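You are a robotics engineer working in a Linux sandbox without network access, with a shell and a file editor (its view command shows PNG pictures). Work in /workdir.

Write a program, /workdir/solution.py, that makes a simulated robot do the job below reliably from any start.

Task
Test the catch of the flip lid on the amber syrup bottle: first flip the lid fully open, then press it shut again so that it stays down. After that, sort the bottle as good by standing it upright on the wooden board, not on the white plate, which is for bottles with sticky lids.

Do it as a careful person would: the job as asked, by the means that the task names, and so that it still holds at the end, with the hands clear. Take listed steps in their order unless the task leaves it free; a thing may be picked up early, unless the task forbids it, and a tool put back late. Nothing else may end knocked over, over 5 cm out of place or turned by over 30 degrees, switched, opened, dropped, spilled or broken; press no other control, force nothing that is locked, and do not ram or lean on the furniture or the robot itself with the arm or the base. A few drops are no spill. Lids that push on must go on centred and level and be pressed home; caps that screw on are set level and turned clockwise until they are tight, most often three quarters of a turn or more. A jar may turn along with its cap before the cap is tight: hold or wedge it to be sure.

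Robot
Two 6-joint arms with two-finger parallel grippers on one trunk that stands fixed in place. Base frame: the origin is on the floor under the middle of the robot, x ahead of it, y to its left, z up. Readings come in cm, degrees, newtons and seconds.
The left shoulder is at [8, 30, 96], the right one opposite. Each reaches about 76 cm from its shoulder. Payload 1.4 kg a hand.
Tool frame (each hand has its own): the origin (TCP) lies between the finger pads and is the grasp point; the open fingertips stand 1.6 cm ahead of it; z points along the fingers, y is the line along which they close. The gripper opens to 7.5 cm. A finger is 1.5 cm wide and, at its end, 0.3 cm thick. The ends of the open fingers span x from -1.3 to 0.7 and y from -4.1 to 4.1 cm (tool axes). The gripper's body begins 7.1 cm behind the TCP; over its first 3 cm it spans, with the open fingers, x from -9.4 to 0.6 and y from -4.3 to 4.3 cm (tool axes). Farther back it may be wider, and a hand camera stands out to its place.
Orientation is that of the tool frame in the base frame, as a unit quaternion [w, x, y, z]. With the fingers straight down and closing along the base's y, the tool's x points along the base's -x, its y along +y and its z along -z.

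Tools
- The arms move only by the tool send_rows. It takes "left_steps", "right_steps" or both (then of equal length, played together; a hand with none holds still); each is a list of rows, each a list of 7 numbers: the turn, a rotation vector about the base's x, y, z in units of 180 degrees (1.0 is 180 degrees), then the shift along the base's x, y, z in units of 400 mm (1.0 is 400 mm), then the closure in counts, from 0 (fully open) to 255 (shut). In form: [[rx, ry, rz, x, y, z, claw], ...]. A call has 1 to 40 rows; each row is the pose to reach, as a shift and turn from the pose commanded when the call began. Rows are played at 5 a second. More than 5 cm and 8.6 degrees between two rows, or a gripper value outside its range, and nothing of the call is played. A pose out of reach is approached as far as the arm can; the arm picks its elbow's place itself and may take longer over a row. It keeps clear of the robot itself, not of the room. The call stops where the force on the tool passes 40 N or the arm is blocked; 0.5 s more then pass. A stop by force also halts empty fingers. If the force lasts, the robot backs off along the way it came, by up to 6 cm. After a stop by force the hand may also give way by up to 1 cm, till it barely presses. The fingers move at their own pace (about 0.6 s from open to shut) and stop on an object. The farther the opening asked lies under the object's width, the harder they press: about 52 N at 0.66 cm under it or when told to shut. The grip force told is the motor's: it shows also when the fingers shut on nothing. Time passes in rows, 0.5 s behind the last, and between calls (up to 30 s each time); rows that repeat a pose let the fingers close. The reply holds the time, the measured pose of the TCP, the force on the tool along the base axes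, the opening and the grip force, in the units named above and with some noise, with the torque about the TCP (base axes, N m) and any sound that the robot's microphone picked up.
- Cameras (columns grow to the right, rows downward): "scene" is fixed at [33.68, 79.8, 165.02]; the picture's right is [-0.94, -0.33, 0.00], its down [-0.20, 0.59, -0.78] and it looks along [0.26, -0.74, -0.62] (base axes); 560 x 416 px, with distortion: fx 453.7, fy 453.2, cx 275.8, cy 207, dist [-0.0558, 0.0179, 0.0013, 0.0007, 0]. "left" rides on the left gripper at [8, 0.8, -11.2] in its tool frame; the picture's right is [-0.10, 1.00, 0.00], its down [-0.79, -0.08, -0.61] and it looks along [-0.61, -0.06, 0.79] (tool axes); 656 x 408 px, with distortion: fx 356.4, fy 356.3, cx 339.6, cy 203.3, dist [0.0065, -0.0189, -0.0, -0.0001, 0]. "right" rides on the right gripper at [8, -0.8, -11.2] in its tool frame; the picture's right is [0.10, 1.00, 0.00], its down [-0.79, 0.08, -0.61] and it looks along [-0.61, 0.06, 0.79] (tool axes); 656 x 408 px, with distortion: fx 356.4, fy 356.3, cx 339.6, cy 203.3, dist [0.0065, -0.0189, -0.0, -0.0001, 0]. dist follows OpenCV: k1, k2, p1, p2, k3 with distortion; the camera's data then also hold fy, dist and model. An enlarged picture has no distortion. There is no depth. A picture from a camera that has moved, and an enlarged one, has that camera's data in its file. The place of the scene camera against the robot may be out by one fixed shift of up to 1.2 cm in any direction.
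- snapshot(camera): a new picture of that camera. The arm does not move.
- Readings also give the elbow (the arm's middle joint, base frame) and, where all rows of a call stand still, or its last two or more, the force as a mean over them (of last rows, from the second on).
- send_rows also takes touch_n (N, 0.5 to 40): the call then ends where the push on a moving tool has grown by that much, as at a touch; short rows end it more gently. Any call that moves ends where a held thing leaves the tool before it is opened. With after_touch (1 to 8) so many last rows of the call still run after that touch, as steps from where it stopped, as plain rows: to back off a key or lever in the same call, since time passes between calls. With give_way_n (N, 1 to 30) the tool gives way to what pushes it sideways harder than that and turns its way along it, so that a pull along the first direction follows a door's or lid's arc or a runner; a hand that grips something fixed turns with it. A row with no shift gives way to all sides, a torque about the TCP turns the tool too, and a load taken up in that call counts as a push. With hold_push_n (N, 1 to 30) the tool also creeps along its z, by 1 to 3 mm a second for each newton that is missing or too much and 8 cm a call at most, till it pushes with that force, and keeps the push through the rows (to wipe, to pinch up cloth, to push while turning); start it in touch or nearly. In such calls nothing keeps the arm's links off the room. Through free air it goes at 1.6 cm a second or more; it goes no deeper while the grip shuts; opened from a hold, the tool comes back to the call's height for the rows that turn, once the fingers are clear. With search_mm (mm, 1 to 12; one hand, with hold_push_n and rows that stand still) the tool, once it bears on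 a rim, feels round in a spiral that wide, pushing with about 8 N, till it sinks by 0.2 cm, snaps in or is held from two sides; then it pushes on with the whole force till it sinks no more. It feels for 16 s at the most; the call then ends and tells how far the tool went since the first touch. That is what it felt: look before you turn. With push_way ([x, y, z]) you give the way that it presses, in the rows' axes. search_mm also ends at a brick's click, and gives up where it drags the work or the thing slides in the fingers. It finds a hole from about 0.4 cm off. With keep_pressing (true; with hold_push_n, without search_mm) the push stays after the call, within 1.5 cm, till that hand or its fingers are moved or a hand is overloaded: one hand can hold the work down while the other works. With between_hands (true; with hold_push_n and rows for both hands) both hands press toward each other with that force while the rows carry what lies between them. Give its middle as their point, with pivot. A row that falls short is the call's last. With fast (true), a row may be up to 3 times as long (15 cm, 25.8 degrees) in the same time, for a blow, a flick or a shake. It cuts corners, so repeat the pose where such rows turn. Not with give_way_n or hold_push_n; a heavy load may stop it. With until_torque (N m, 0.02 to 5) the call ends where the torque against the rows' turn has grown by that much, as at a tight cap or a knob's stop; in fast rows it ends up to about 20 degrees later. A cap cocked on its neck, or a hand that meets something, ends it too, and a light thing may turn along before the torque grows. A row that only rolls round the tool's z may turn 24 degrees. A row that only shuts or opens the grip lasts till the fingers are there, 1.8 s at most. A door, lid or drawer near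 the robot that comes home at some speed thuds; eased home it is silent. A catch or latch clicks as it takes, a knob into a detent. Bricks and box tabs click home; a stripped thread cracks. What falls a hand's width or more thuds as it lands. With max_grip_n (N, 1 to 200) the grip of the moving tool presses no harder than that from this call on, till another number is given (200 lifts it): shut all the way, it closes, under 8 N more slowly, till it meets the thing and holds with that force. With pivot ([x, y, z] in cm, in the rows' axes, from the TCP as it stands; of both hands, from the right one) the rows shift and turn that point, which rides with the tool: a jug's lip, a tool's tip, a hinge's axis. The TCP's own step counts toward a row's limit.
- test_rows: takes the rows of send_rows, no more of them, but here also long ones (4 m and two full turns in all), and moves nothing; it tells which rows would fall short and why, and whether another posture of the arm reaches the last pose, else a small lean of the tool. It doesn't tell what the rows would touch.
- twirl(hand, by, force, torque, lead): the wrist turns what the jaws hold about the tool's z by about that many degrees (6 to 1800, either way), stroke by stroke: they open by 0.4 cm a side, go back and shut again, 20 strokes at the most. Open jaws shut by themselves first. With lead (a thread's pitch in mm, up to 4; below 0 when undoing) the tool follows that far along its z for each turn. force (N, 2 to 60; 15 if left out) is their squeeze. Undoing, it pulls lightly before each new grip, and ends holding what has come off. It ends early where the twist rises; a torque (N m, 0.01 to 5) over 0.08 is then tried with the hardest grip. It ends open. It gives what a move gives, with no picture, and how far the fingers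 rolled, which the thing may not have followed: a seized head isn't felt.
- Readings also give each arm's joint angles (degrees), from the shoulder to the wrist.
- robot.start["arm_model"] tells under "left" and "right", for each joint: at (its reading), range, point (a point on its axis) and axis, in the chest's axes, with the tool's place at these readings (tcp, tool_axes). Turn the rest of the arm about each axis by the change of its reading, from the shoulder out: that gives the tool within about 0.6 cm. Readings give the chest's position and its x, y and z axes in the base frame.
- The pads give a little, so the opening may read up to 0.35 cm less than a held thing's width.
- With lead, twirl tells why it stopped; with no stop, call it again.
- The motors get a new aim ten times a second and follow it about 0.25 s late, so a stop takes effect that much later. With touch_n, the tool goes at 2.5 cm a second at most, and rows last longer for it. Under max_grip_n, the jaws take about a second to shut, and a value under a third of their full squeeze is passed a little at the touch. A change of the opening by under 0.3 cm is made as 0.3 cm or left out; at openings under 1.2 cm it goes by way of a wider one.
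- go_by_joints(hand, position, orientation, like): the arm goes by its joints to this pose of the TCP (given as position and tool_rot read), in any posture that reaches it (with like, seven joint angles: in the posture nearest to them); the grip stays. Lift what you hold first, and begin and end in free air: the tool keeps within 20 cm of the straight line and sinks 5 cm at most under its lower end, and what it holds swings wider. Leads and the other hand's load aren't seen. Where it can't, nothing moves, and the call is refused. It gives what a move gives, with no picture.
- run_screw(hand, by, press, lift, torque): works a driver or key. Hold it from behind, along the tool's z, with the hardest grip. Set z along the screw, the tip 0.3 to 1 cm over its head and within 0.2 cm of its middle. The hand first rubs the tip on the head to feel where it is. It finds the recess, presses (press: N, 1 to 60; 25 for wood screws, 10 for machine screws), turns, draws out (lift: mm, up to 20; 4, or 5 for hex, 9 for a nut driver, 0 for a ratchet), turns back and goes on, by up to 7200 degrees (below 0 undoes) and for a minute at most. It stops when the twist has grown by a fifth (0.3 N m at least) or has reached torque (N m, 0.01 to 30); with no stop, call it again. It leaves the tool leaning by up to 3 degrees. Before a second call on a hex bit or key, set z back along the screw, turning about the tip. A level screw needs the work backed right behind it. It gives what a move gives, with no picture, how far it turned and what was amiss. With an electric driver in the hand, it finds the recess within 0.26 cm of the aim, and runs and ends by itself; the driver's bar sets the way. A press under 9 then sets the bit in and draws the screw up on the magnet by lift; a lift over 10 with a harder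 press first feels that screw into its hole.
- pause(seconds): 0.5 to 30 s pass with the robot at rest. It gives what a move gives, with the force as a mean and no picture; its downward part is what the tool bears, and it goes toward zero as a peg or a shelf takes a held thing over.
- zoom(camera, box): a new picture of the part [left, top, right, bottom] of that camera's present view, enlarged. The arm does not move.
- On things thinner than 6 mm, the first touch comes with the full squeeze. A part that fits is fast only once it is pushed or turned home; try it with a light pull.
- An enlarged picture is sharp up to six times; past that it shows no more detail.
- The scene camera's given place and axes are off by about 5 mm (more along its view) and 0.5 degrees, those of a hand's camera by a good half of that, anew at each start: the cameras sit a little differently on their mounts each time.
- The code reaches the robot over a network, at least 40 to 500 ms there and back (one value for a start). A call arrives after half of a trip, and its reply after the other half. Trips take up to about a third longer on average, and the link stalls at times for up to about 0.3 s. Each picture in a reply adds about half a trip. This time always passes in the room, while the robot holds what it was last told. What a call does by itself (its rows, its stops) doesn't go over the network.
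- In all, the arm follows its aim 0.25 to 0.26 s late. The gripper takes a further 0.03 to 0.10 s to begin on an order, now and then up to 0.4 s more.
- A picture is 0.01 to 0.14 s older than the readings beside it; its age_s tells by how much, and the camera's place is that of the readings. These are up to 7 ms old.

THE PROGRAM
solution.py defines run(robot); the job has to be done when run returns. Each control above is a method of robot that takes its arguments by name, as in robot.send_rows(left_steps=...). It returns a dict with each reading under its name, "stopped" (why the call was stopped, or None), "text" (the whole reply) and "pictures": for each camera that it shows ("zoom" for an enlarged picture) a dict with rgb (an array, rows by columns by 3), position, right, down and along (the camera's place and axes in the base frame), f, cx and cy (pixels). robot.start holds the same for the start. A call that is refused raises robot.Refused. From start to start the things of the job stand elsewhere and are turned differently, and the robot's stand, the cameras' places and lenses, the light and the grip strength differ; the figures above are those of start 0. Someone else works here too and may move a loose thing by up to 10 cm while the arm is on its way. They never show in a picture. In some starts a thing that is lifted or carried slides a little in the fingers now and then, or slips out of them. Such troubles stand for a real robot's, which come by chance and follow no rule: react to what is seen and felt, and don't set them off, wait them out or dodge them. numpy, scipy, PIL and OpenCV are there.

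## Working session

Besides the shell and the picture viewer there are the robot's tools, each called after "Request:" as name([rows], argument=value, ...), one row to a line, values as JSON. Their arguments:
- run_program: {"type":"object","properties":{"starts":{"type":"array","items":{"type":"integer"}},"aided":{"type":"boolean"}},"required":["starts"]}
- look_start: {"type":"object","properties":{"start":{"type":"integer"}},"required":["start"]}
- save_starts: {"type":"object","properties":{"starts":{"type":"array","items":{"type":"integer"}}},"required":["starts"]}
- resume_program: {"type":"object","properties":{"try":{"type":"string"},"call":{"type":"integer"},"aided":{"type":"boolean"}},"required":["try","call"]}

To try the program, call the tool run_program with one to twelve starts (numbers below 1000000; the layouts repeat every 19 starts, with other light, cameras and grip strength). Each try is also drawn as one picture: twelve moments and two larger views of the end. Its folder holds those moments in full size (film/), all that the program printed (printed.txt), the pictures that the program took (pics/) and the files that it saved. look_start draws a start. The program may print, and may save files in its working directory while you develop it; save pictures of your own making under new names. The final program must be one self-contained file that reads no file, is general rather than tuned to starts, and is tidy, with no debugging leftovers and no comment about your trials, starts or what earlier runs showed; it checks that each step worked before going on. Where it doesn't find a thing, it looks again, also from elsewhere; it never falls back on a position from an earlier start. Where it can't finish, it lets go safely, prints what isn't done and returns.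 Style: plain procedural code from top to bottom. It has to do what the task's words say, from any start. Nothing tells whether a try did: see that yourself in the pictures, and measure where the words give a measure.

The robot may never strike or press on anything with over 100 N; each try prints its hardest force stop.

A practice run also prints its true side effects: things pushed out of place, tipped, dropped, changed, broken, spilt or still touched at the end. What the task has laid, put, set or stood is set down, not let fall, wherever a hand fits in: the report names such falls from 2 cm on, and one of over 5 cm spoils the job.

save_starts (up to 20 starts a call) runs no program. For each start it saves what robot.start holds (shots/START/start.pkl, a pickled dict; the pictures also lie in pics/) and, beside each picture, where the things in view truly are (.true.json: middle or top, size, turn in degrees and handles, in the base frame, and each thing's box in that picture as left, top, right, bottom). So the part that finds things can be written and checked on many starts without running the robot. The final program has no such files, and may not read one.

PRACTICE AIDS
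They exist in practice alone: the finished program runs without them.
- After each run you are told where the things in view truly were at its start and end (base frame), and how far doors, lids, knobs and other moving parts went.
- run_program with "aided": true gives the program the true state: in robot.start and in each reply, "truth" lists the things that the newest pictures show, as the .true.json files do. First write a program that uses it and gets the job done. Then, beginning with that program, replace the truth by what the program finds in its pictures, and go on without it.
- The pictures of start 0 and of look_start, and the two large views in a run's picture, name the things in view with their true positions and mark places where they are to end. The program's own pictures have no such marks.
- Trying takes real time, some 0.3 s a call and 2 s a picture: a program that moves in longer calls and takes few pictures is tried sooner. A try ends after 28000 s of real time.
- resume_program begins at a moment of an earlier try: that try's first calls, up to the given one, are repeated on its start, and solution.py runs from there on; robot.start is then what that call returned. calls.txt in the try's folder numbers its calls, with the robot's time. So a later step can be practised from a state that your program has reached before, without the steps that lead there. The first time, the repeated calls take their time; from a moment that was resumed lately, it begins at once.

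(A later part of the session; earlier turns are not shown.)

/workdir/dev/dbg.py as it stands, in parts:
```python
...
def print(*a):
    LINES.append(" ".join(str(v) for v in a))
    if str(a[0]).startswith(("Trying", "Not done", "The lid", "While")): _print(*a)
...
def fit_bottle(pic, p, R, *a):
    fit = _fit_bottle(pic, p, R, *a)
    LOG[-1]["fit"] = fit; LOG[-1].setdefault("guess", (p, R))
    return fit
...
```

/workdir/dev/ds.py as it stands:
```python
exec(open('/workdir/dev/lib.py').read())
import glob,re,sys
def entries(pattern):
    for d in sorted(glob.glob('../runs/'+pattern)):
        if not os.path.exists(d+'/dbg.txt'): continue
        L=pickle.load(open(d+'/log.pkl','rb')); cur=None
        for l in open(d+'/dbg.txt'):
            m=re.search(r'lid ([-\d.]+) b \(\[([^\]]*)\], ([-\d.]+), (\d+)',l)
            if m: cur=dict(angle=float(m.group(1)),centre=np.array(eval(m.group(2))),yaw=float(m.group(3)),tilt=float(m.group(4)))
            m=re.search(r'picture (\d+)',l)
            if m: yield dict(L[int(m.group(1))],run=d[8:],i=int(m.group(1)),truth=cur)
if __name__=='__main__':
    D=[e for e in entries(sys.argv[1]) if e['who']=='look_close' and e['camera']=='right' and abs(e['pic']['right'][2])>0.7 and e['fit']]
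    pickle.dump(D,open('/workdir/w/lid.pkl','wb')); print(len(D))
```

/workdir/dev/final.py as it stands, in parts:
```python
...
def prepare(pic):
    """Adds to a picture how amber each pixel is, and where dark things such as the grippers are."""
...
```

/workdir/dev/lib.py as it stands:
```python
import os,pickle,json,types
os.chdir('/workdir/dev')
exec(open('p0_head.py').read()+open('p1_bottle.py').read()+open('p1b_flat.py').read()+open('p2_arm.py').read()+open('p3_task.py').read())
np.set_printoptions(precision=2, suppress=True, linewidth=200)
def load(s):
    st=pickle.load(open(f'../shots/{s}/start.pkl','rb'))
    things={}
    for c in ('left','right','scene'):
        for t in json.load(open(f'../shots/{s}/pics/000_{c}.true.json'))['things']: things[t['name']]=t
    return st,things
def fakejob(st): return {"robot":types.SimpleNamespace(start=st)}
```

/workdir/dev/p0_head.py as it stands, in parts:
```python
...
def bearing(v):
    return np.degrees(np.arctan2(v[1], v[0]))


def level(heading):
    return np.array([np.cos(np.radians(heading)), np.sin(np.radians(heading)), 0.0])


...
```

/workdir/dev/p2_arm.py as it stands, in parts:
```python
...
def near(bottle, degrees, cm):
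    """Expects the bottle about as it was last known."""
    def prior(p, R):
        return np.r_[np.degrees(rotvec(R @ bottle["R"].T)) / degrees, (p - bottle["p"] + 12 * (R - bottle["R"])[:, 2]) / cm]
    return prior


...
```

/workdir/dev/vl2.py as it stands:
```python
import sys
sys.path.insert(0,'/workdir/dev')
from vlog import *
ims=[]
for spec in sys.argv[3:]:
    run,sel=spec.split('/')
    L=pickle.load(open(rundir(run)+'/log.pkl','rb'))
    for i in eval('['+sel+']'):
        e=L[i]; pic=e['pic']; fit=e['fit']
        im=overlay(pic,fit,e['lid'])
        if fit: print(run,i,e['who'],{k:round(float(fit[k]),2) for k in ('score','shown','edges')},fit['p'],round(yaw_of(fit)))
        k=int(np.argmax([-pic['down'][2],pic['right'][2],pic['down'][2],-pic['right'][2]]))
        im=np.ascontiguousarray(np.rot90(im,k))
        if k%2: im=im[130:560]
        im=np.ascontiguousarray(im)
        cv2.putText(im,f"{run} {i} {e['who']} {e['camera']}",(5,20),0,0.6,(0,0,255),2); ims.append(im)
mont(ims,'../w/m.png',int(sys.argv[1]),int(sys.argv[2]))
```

View /workdir/w/m.png

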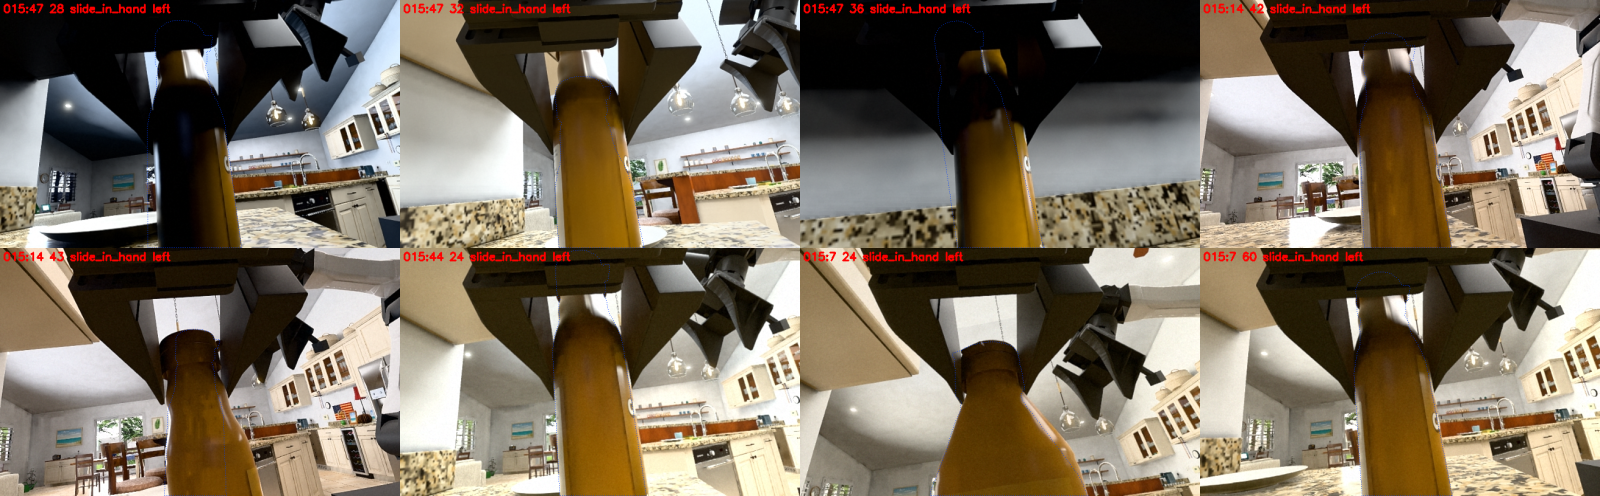

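```bash
cd /workdir/dev && for s in 47 7; do grep -B2 "not where it was" ../runs/015_start$s/dbg.txt | grep picture; done; grep -E "< look|< survey|picture" ../runs/015_start47/dbg.txt | cut -c1-120 | head -48
```

```text
  picture 2 left
  picture 15 left
  picture 18 left
 picture 0 scene
< survey [67.77  0.71 89.  ] yaw -29 up [0. 0.]  board [69. 26.] 64 0.79 plate [ 61.  -24.5] 0 0.93 edge 31.0
  picture 1 left
 < look [67.14 -0.68 89.01] yaw -31 up [-0. -0.] score 0.82 shown 1.00 edges 0.72 lid 0.00 lean [-3.46  0.66  0.  ]
  picture 2 left
 picture 3 scene
< survey [67.75  0.7  89.  ] yaw -29 up [0. 0.]  board [69. 26.] 64 0.79 plate [ 61.  -24.5] 0 0.93 edge 31.0
  picture 4 right
 < look [66.57  0.41 89.47] yaw -31 up [-0. -0.] score 0.83 shown 1.00 edges 0.76 lid 0.00 lean [-2.43  1.71  0.  ]
  picture 5 right
 < look_close [65.59  0.4  90.05] yaw -31 up [-0.  0.] score 0.75 shown 0.46 edges 0.68 lid 0.00 lean [-2.39  1.87  0.  
 picture 6 scene
   picture 7 right
   picture 8 right
   picture 9 right
   picture 10 right
   picture 11 right
   picture 12 right
 picture 13 scene
< survey [46.68 -6.91 89.  ] yaw -79 up [0. 0.]  board [69. 26.] 64 0.67 plate [ 61.  -24.5] 0 0.93 edge 31.0
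  picture 14 left
 < look [46.11 -8.31 88.92] yaw -79 up [-0. -0.] score 0.81 shown 1.00 edges 0.64 lid 0.00 lean [-3.66  2.32  0.  ]
  picture 15 left
 picture 16 scene
< survey [46.69 -6.91 89.  ] yaw -79 up [0. 0.]  board [69. 26.] 64 0.68 plate [ 61.  -24.5] 0 0.93 edge 31.0
  picture 17 left
 < look [46.11 -8.29 88.85] yaw -79 up [-0. -0.] score 0.81 shown 1.00 edges 0.66 lid 0.00 lean [-3.39  2.37  0.  ]
  picture 18 left
 < look_close [46.47 -7.22 88.43] yaw -78 up [-0.  0.] score 0.51 shown 0.52 edges 0.40 lid 0.00 lean [-3.27  2.38  0.  
 picture 19 right
< look_close [45.11 -6.89 89.74] yaw -77 up [-0. -0.] score 0.78 shown 0.94 edges 0.66 lid 0.00 lean [-0.78  1.65  0.  ]
 picture 20 right
< look_close [44.68 -7.56 89.31] yaw -74 up [0. 0.] score 0.85 shown 0.83 edges 0.68 lid 0.00 lean [0.56 1.22 0.02]
 picture 21 right
< look_close [45.08 -6.98 89.71] yaw -73 up [-0. -0.] score 0.77 shown 0.92 edges 0.65 lid 0.00 lean [-0.71  1.63  0.  ]
 picture 22 right
< look_close [45.32 -6.89 89.67] yaw -72 up [0. 0.] score 0.75 shown 0.88 edges 0.62 lid 70.00 lean [-0.33  0.75  0.  ]
 picture 23 right
< look_close [44.67 -7.54 89.2 ] yaw -74 up [-0.  0.] score 0.86 shown 0.82 edges 0.71 lid 148.00 lean [0.58 1.46 0.01]
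 picture 24 right
< look_close [44.72 -7.43 89.27] yaw -74 up [0. 0.] score 0.84 shown 0.91 edges 0.66 lid 0.00 lean [0.71 1.32 0.01]
 picture 25 scene
< survey [46.67 -6.92 89.  ] yaw -79 up [0. 0.]  board [69. 26.] 64 0.68 plate [ 61.  -24.5] 0 0.93 edge 31.0
  picture 26 left
 < look [46.13 -8.22 88.91] yaw -79 up [-0. -0.] score 0.81 shown 1.00 edges 0.65 lid 0.00 lean [-3.56  2.31  0.  ]
  picture 27 left
 < look_close [46.45 -7.21 88.51] yaw -78 up [-0.  0.] score 0.54 shown 0.57 edges 0.38 lid 0.00 lean [-3.48  2.38  0.  
   picture 28 left
```

```bash
cd /workdir/dev && python vl2.py 3 520 015:47/2,14,15 015:7/17,18 015:47/22 2>&1 | tail -12
```

```text
015:47 2 look_close {'score': 0.67, 'shown': 0.6, 'edges': 0.3} [65.43  0.46 87.33] -31
015:47 14 look {'score': 0.81, 'shown': 1.0, 'edges': 0.64} [46.69 -7.4  88.01] -79
015:47 15 look_close {'score': 0.4, 'shown': 0.5, 'edges': 0.25} [46.41 -5.82 86.28] -79
015:7 17 look {'score': 0.85, 'shown': 1.0, 'edges': 0.69} [45.38 -7.56 89.99] 161
015:7 18 look_close {'score': 0.55, 'shown': 0.53, 'edges': 0.37} [44.33 -9.7  91.46] 160
015:47 22 look_close {'score': 0.75, 'shown': 0.88, 'edges': 0.62} [45.06 -7.   89.56] -72
```

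View /workdir/w/m.png

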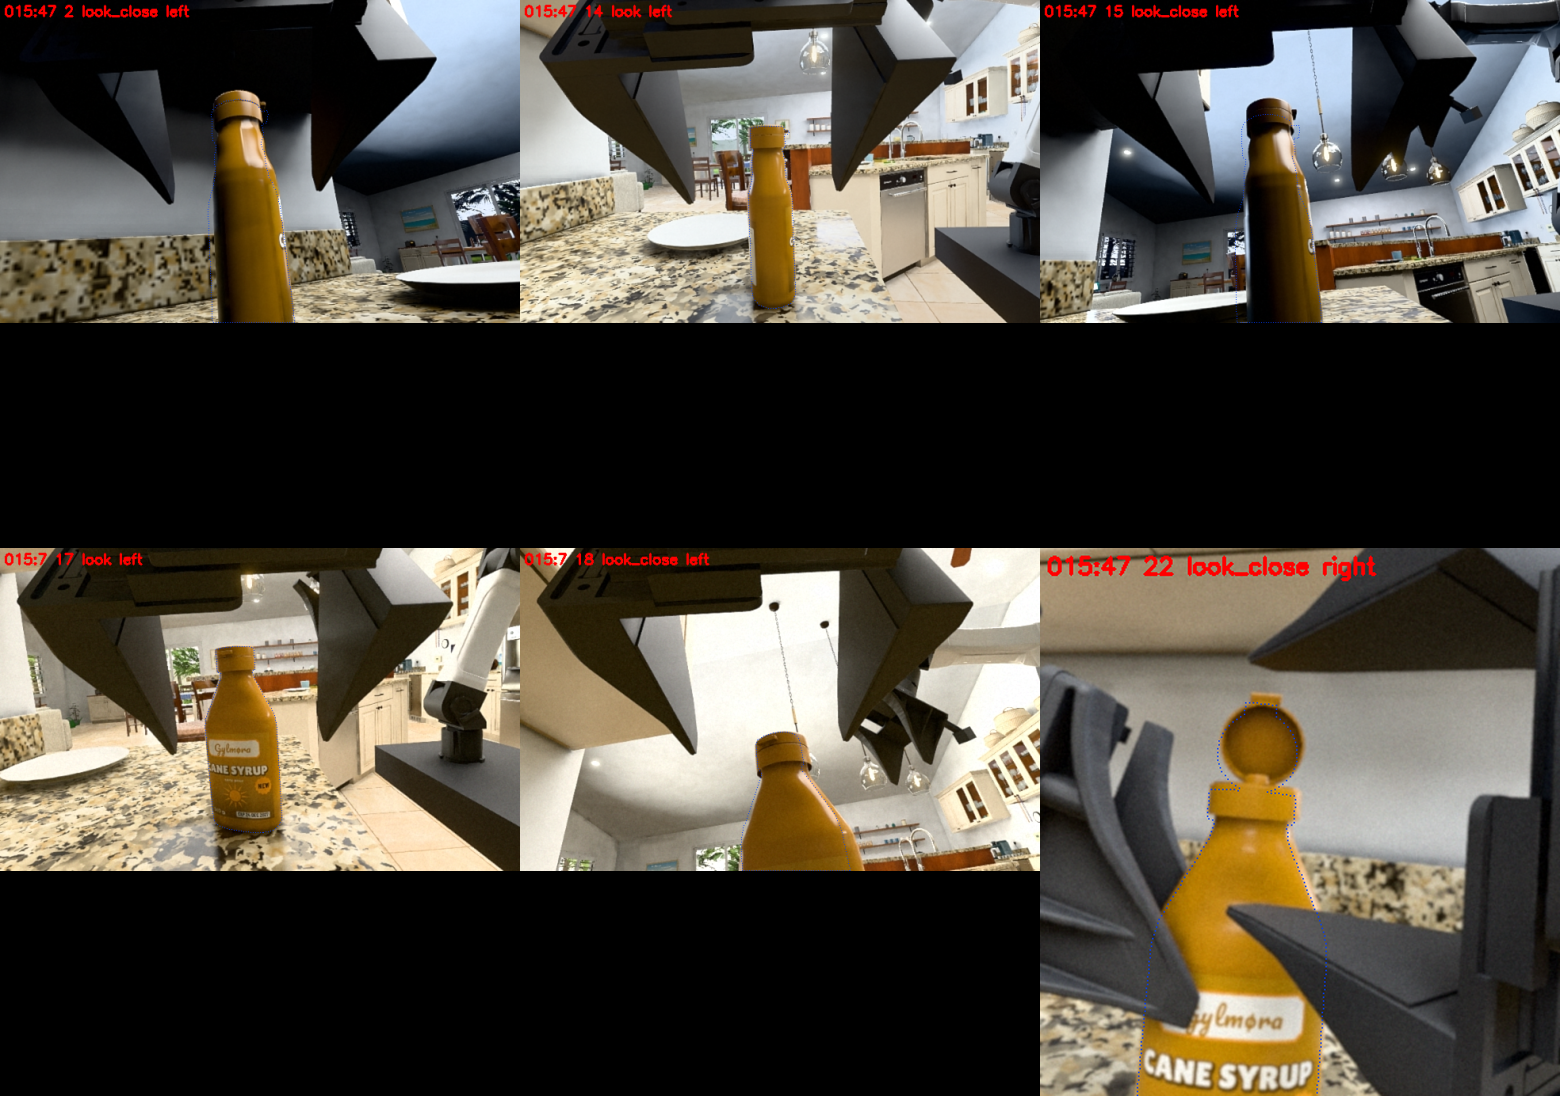

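```bash
cd /workdir/dev && cat > d1.py <<'EOF'
exec(open('/workdir/dev/ds.py').read().split("if __name__")[0])
from collections import defaultdict
R=defaultdict(list)
for e in entries('01[3-5]*'):
    if e['camera']=='scene': continue
    rgb=e['pic']['rgb']; g=rgb.mean(-1)
    R[e['run']].append((e['i'],e['camera'][0],e['who'],round(e['pic']['position'][2]-89,1),round(np.degrees(np.arcsin(e['pic']['along'][2]))),round(bearing(e['pic']['along'])),float((g<12).mean()),np.round(e['pic']['position'][:2])))
for r,L in R.items():
    med=np.median([x[6] for x in L]); dark=[x for x in L if x[6]>0.25]
    print(r,len(L),'black share med %.2f max %.2f'%(med,max(x[6] for x in L)),'min z',min(x[3] for x in L),len(dark))
for x in R['015_start47']: print(*x[:6],'%.2f'%x[6],x[7])
EOF
python d1.py
```

```text
013_start0 14 black share med 0.01 max 0.02 min z 5.0 0
013_start1 40 black share med 0.05 max 0.11 min z 4.8 0
013_start11 13 black share med 0.03 max 0.05 min z 6.1 0
013_start14 10 black share med 0.04 max 0.05 min z 14.8 0
013_start3 13 black share med 0.03 max 0.05 min z 5.6 0
013_start6 13 black share med 0.03 max 0.08 min z 4.9 0
013_start7 17 black share med 0.02 max 0.02 min z 5.7 0
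013_start9 14 black share med 0.03 max 0.12 min z 5.0 0
014_start1 41 black share med 0.04 max 0.08 min z 4.4 0
014_start14 32 black share med 0.02 max 0.03 min z 8.3 0
014_start21 22 black share med 0.03 max 0.13 min z 4.3 0
014_start23 28 black share med 0.05 max 0.18 min z 4.5 0
014_start24 41 black share med 0.03 max 0.06 min z 4.4 0
014_start29 42 black share med 0.03 max 0.06 min z 5.5 0
014_start31 44 black share med 0.01 max 0.03 min z 4.4 0
014_start32 27 black share med 0.03 max 0.06 min z 4.6 0
014_start34 64 black share med 0.03 max 0.05 min z 9.6 0
014_start35 26 black share med 0.02 max 0.05 min z 4.9 0
014_start36 48 black share med 0.04 max 0.10 min z 4.6 0
014_start37 22 black share med 0.02 max 0.04 min z 6.0 0
015_start14 64 black share med 0.04 max 0.09 min z 5.5 0
015_start24 31 black share med 0.02 max 0.04 min z 4.8 0
015_start29 31 black share med 0.03 max 0.06 min z 5.5 0
015_start31 38 black share med 0.01 max 0.03 min z 4.4 0
015_start34 44 black share med 0.04 max 0.07 min z 5.5 0
015_start36 51 black share med 0.04 max 0.07 min z 4.6 0
015_start38 45 black share med 0.01 max 0.03 min z 3.8 0
015_start41 27 black share med 0.01 max 0.03 min z 4.6 0
015_start44 30 black share med 0.01 max 0.03 min z 4.7 0
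015_start46 31 black share med 0.07 max 0.15 min z 4.5 0
015_start47 37 black share med 0.02 max 0.39 min z 4.3 15
015_start7 56 black share med 0.02 max 0.04 min z 5.6 0
1 l look 15.3 -4 -32 0.01 [43. 15.]
2 l look_close 5.1 20 -34 0.32 [50. 10.]
4 r look 14.4 -5 50 0.01 [ 49. -20.]
5 r look_close 10.0 31 49 0.01 [ 54. -14.]
7 r slide_in_hand 10.4 31 49 0.02 [58. -8.]
8 r slide_in_hand 12.0 31 49 0.02 [58. -8.]
9 r slide_in_hand 11.2 29 33 0.02 [50. -8.]
10 r slide_in_hand 12.3 30 33 0.02 [50. -8.]
11 r slide_in_hand 12.5 30 18 0.02 [42. -7.]
12 r slide_in_hand 12.8 30 2 0.02 [36. -6.]
14 l look 15.1 -4 -82 0.02 [42. 21.]
15 l look_close 4.5 23 -82 0.29 [43. 12.]
17 l look 15.0 -4 -82 0.02 [42. 21.]
18 l look_close 4.4 23 -83 0.29 [43. 12.]
19 r look_close 15.1 3 10 0.01 [ 24. -15.]
20 r look_close 17.8 3 33 0.01 [ 33. -22.]
21 r look_close 16.1 4 13 0.01 [ 27. -14.]
22 r look_close 16.5 4 14 0.01 [ 27. -14.]
23 r look_close 18.0 4 38 0.01 [ 34. -23.]
24 r look_close 17.3 3 36 0.01 [ 33. -23.]
26 l look 15.0 -4 -82 0.02 [42. 21.]
27 l look_close 5.1 20 -83 0.28 [43. 12.]
28 l slide_in_hand 4.3 20 -82 0.37 [44.  6.]
29 l slide_in_hand 8.0 19 -81 0.38 [44.  6.]
30 l slide_in_hand 8.2 20 -82 0.39 [45.  6.]
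31 l slide_in_hand 8.0 18 -67 0.37 [45. 11.]
32 l slide_in_hand 8.7 19 -67 0.02 [46. 12.]
33 l slide_in_hand 8.5 18 -52 0.34 [47. 16.]
34 l slide_in_hand 9.1 19 -37 0.36 [48. 21.]
35 l slide_in_hand 8.9 18 -23 0.39 [51. 24.]
36 l slide_in_hand 9.2 19 -8 0.38 [55. 28.]
37 r board_beside 30.4 -20 46 0.09 [ 22. -17.]
38 l slide_in_hand 9.2 19 -8 0.38 [55. 28.]
39 l slide_in_hand 7.9 17 -9 0.36 [52. 26.]
40 r board_beside 30.5 -20 47 0.08 [ 22. -17.]
41 l look 16.4 -5 -9 0.29 [38. 28.]
42 r board_beside 30.6 -20 46 0.01 [ 22. -17.]
```

```bash
cd /workdir/dev && cat > f5.py <<'EOF'
exec(open('/workdir/dev/ds.py').read().split("if __name__")[0])
from multiprocessing import Pool
V={'a':((4,1.1,.5,.2),4),'b':((1.6,1.1,.5,.2),0.7),'c':((1.6,.9,.5,.2),0.35),'d':((1,.9,.5,.2),0.7),'e':((1,.9,.5,.2),0.35)}
def one(e):
    pic=prepare(e['pic']); p,R=e['guess']; b={'p':p,'R':R}; r=np.random.default_rng(e['i']*100+int(e['run'][9:]))
    d=level(r.uniform(0,360))*r.uniform(2.5,10); b2={'p':p+d,'R':R}
    return e['run'],e['i'],b,d,{k:[fit_bottle(pic,q['p'],R,e['lid'],re_,near(q,(.4,.4,1.5),s)) for q in (b,b2)] for k,(re_,s) in V.items()}
if __name__=='__main__':
    E=[e for e in entries('01[45]*') if e['who']=='look_close' and abs(e['pic']['right'][2])<0.7 and not (e['run'] in('014_start14','014_start34') and e['i']>5)]
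    out=Pool(2).map(one,E); pickle.dump(out,open('../w/f5.pkl','wb'))
    mid=lambda f:f['p']+11*f['R'][:,2]
    for k in V:
        G=np.array([[o[4][k][0]['score'],o[4][k][0]['edges'],np.linalg.norm(mid(o[4][k][0])-mid(o[2]))] for o in out])
        print(k,len(G),'score',np.percentile(G[:,0],[0,2,5,50]),'edges',np.percentile(G[:,1],[0,2,5,50]),'moved',np.percentile(G[:,2],[50,95,100]))
        B=[(round(float(np.linalg.norm(mid(o[4][k][1])-mid(o[4]['b'][0]))),1),round(float(o[4][k][1]['score']),2),round(float(o[4][k][1]['edges']),2)) for o in out if o[4][k][1]]
        print('   wrong',sorted([b for b in B if b[0]>1.2 and b[1]>0.45],key=lambda b:-b[2])[:10])
    for o in out:
        if min(o[4][k][0]['edges'] for k in V)<0.47: print(o[0],o[1],*[f"{k}: {mid(o[4][k][0])-mid(o[2])} {o[4][k][0]['score']:.2f} {o[4][k][0]['edges']:.2f}" for k in V])
EOF
python f5.py
```

```text
a 99 score [0.4  0.54 0.63 0.75] edges [0.25 0.37 0.4  0.6 ] moved [0.77 1.51 3.64]
   wrong [(1.9, 0.77, 0.48), (1.4, 0.76, 0.47), (1.4, 0.78, 0.46), (1.3, 0.74, 0.45), (2.4, 0.74, 0.43), (2.1, 0.76, 0.41), (1.4, 0.71, 0.41), (1.6, 0.7, 0.38), (2.8, 0.74, 0.38), (11.0, 0.66, 0.37)]
b 99 score [0.5  0.54 0.64 0.75] edges [0.23 0.31 0.49 0.6 ] moved [0.73 1.34 2.02]
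   wrong [(2.1, 0.73, 0.54), (1.8, 0.73, 0.53), (1.7, 0.76, 0.51), (2.2, 0.8, 0.44), (3.0, 0.74, 0.44), (4.2, 0.71, 0.44), (3.6, 0.75, 0.42), (1.9, 0.77, 0.38), (1.6, 0.78, 0.37), (1.3, 0.76, 0.37)]
c 99 score [0.51 0.56 0.65 0.75] edges [0.22 0.27 0.49 0.6 ] moved [0.65 1.13 1.46]
   wrong [(1.5, 0.68, 0.51), (1.3, 0.79, 0.49), (2.4, 0.71, 0.46), (2.1, 0.79, 0.45), (2.8, 0.57, 0.42), (5.2, 0.68, 0.39), (2.1, 0.73, 0.37), (1.8, 0.62, 0.36), (5.3, 0.69, 0.32), (4.8, 0.74, 0.32)]
d 99 score [0.51 0.55 0.64 0.75] edges [0.28 0.31 0.46 0.6 ] moved [0.73 1.4  2.3 ]
   wrong [(2.2, 0.73, 0.54), (5.1, 0.67, 0.39), (1.6, 0.76, 0.37), (2.0, 0.76, 0.36), (2.1, 0.56, 0.32), (2.9, 0.75, 0.28), (2.7, 0.73, 0.22), (10.2, 0.71, 0.2), (6.4, 0.62, 0.18), (6.1, 0.62, 0.17)]
e 99 score [0.51 0.55 0.65 0.75] edges [0.21 0.27 0.49 0.6 ] moved [0.65 1.13 1.46]
   wrong [(1.3, 0.79, 0.49), (2.4, 0.71, 0.47), (2.0, 0.73, 0.38), (7.8, 0.57, 0.36), (1.4, 0.76, 0.35), (5.3, 0.69, 0.32), (4.9, 0.75, 0.32), (4.9, 0.74, 0.3), (3.5, 0.57, 0.29), (5.1, 0.56, 0.19)]
014_start29 10 a: [-0.35  0.62 -0.5 ] 0.72 0.44 b: [-0.3   0.4  -0.34] 0.73 0.43 c: [-0.2   0.01 -0.04] 0.76 0.42 d: [-0.27  0.3  -0.28] 0.74 0.43 e: [-0.2   0.01 -0.05] 0.76 0.42
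014_start29 28 a: [-0.45  0.91 -0.5 ] 0.73 0.48 b: [-0.41  0.7  -0.3 ] 0.74 0.50 c: [-0.37  0.47 -0.1 ] 0.75 0.52 d: [-0.38  0.65 -0.51] 0.75 0.47 e: [-0.36  0.48 -0.2 ] 0.75 0.50
015_start47 2 a: [-1.7   1.16 -1.68] 0.67 0.30 b: [-1.1   0.84 -1.27] 0.69 0.29 c: [-0.07  0.27 -0.36] 0.68 0.22 d: [-1.1   0.84 -1.83] 0.70 0.28 e: [-0.24  0.34 -0.51] 0.68 0.21
015_start47 15 a: [ 0.29  2.48 -2.64] 0.40 0.25 b: [ 0.44  0.93 -1.74] 0.50 0.23 c: [ 0.49  0.27 -0.65] 0.54 0.27 d: [ 0.49  0.36 -1.27] 0.54 0.31 e: [ 0.55  0.13 -0.93] 0.54 0.27
015_start47 18 a: [ 0.36  1.07 -0.41] 0.51 0.40 b: [ 0.4   0.72 -0.75] 0.51 0.31 c: [ 0.53  0.18 -0.65] 0.51 0.26 d: [ 0.51  0.23 -1.36] 0.51 0.29 e: [ 0.53  0.18 -0.65] 0.51 0.26
015_start47 27 a: [ 0.32  1.   -0.39] 0.54 0.38 b: [ 0.4   0.53 -1.03] 0.54 0.32 c: [ 0.46  0.19 -0.76] 0.56 0.30 d: [ 0.44  0.36 -0.98] 0.55 0.31 e: [ 0.49  0.13 -0.63] 0.56 0.29
015_start7 18 a: [-0.87 -2.57  2.  ] 0.55 0.37 b: [-1.26  0.3   0.52] 0.78 0.62 c: [-1.25  0.28  0.53] 0.79 0.62 d: [-1.26  0.29  0.53] 0.78 0.61 e: [-1.25  0.27  0.54] 0.79 0.62
015_start7 21 a: [-1.21 -0.88  1.21] 0.70 0.40 b: [-1.27  0.34  0.56] 0.78 0.59 c: [-1.26  0.29  0.58] 0.79 0.59 d: [-1.27  0.32  0.57] 0.78 0.59 e: [-1.26  0.28  0.59] 0.79 0.59
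```

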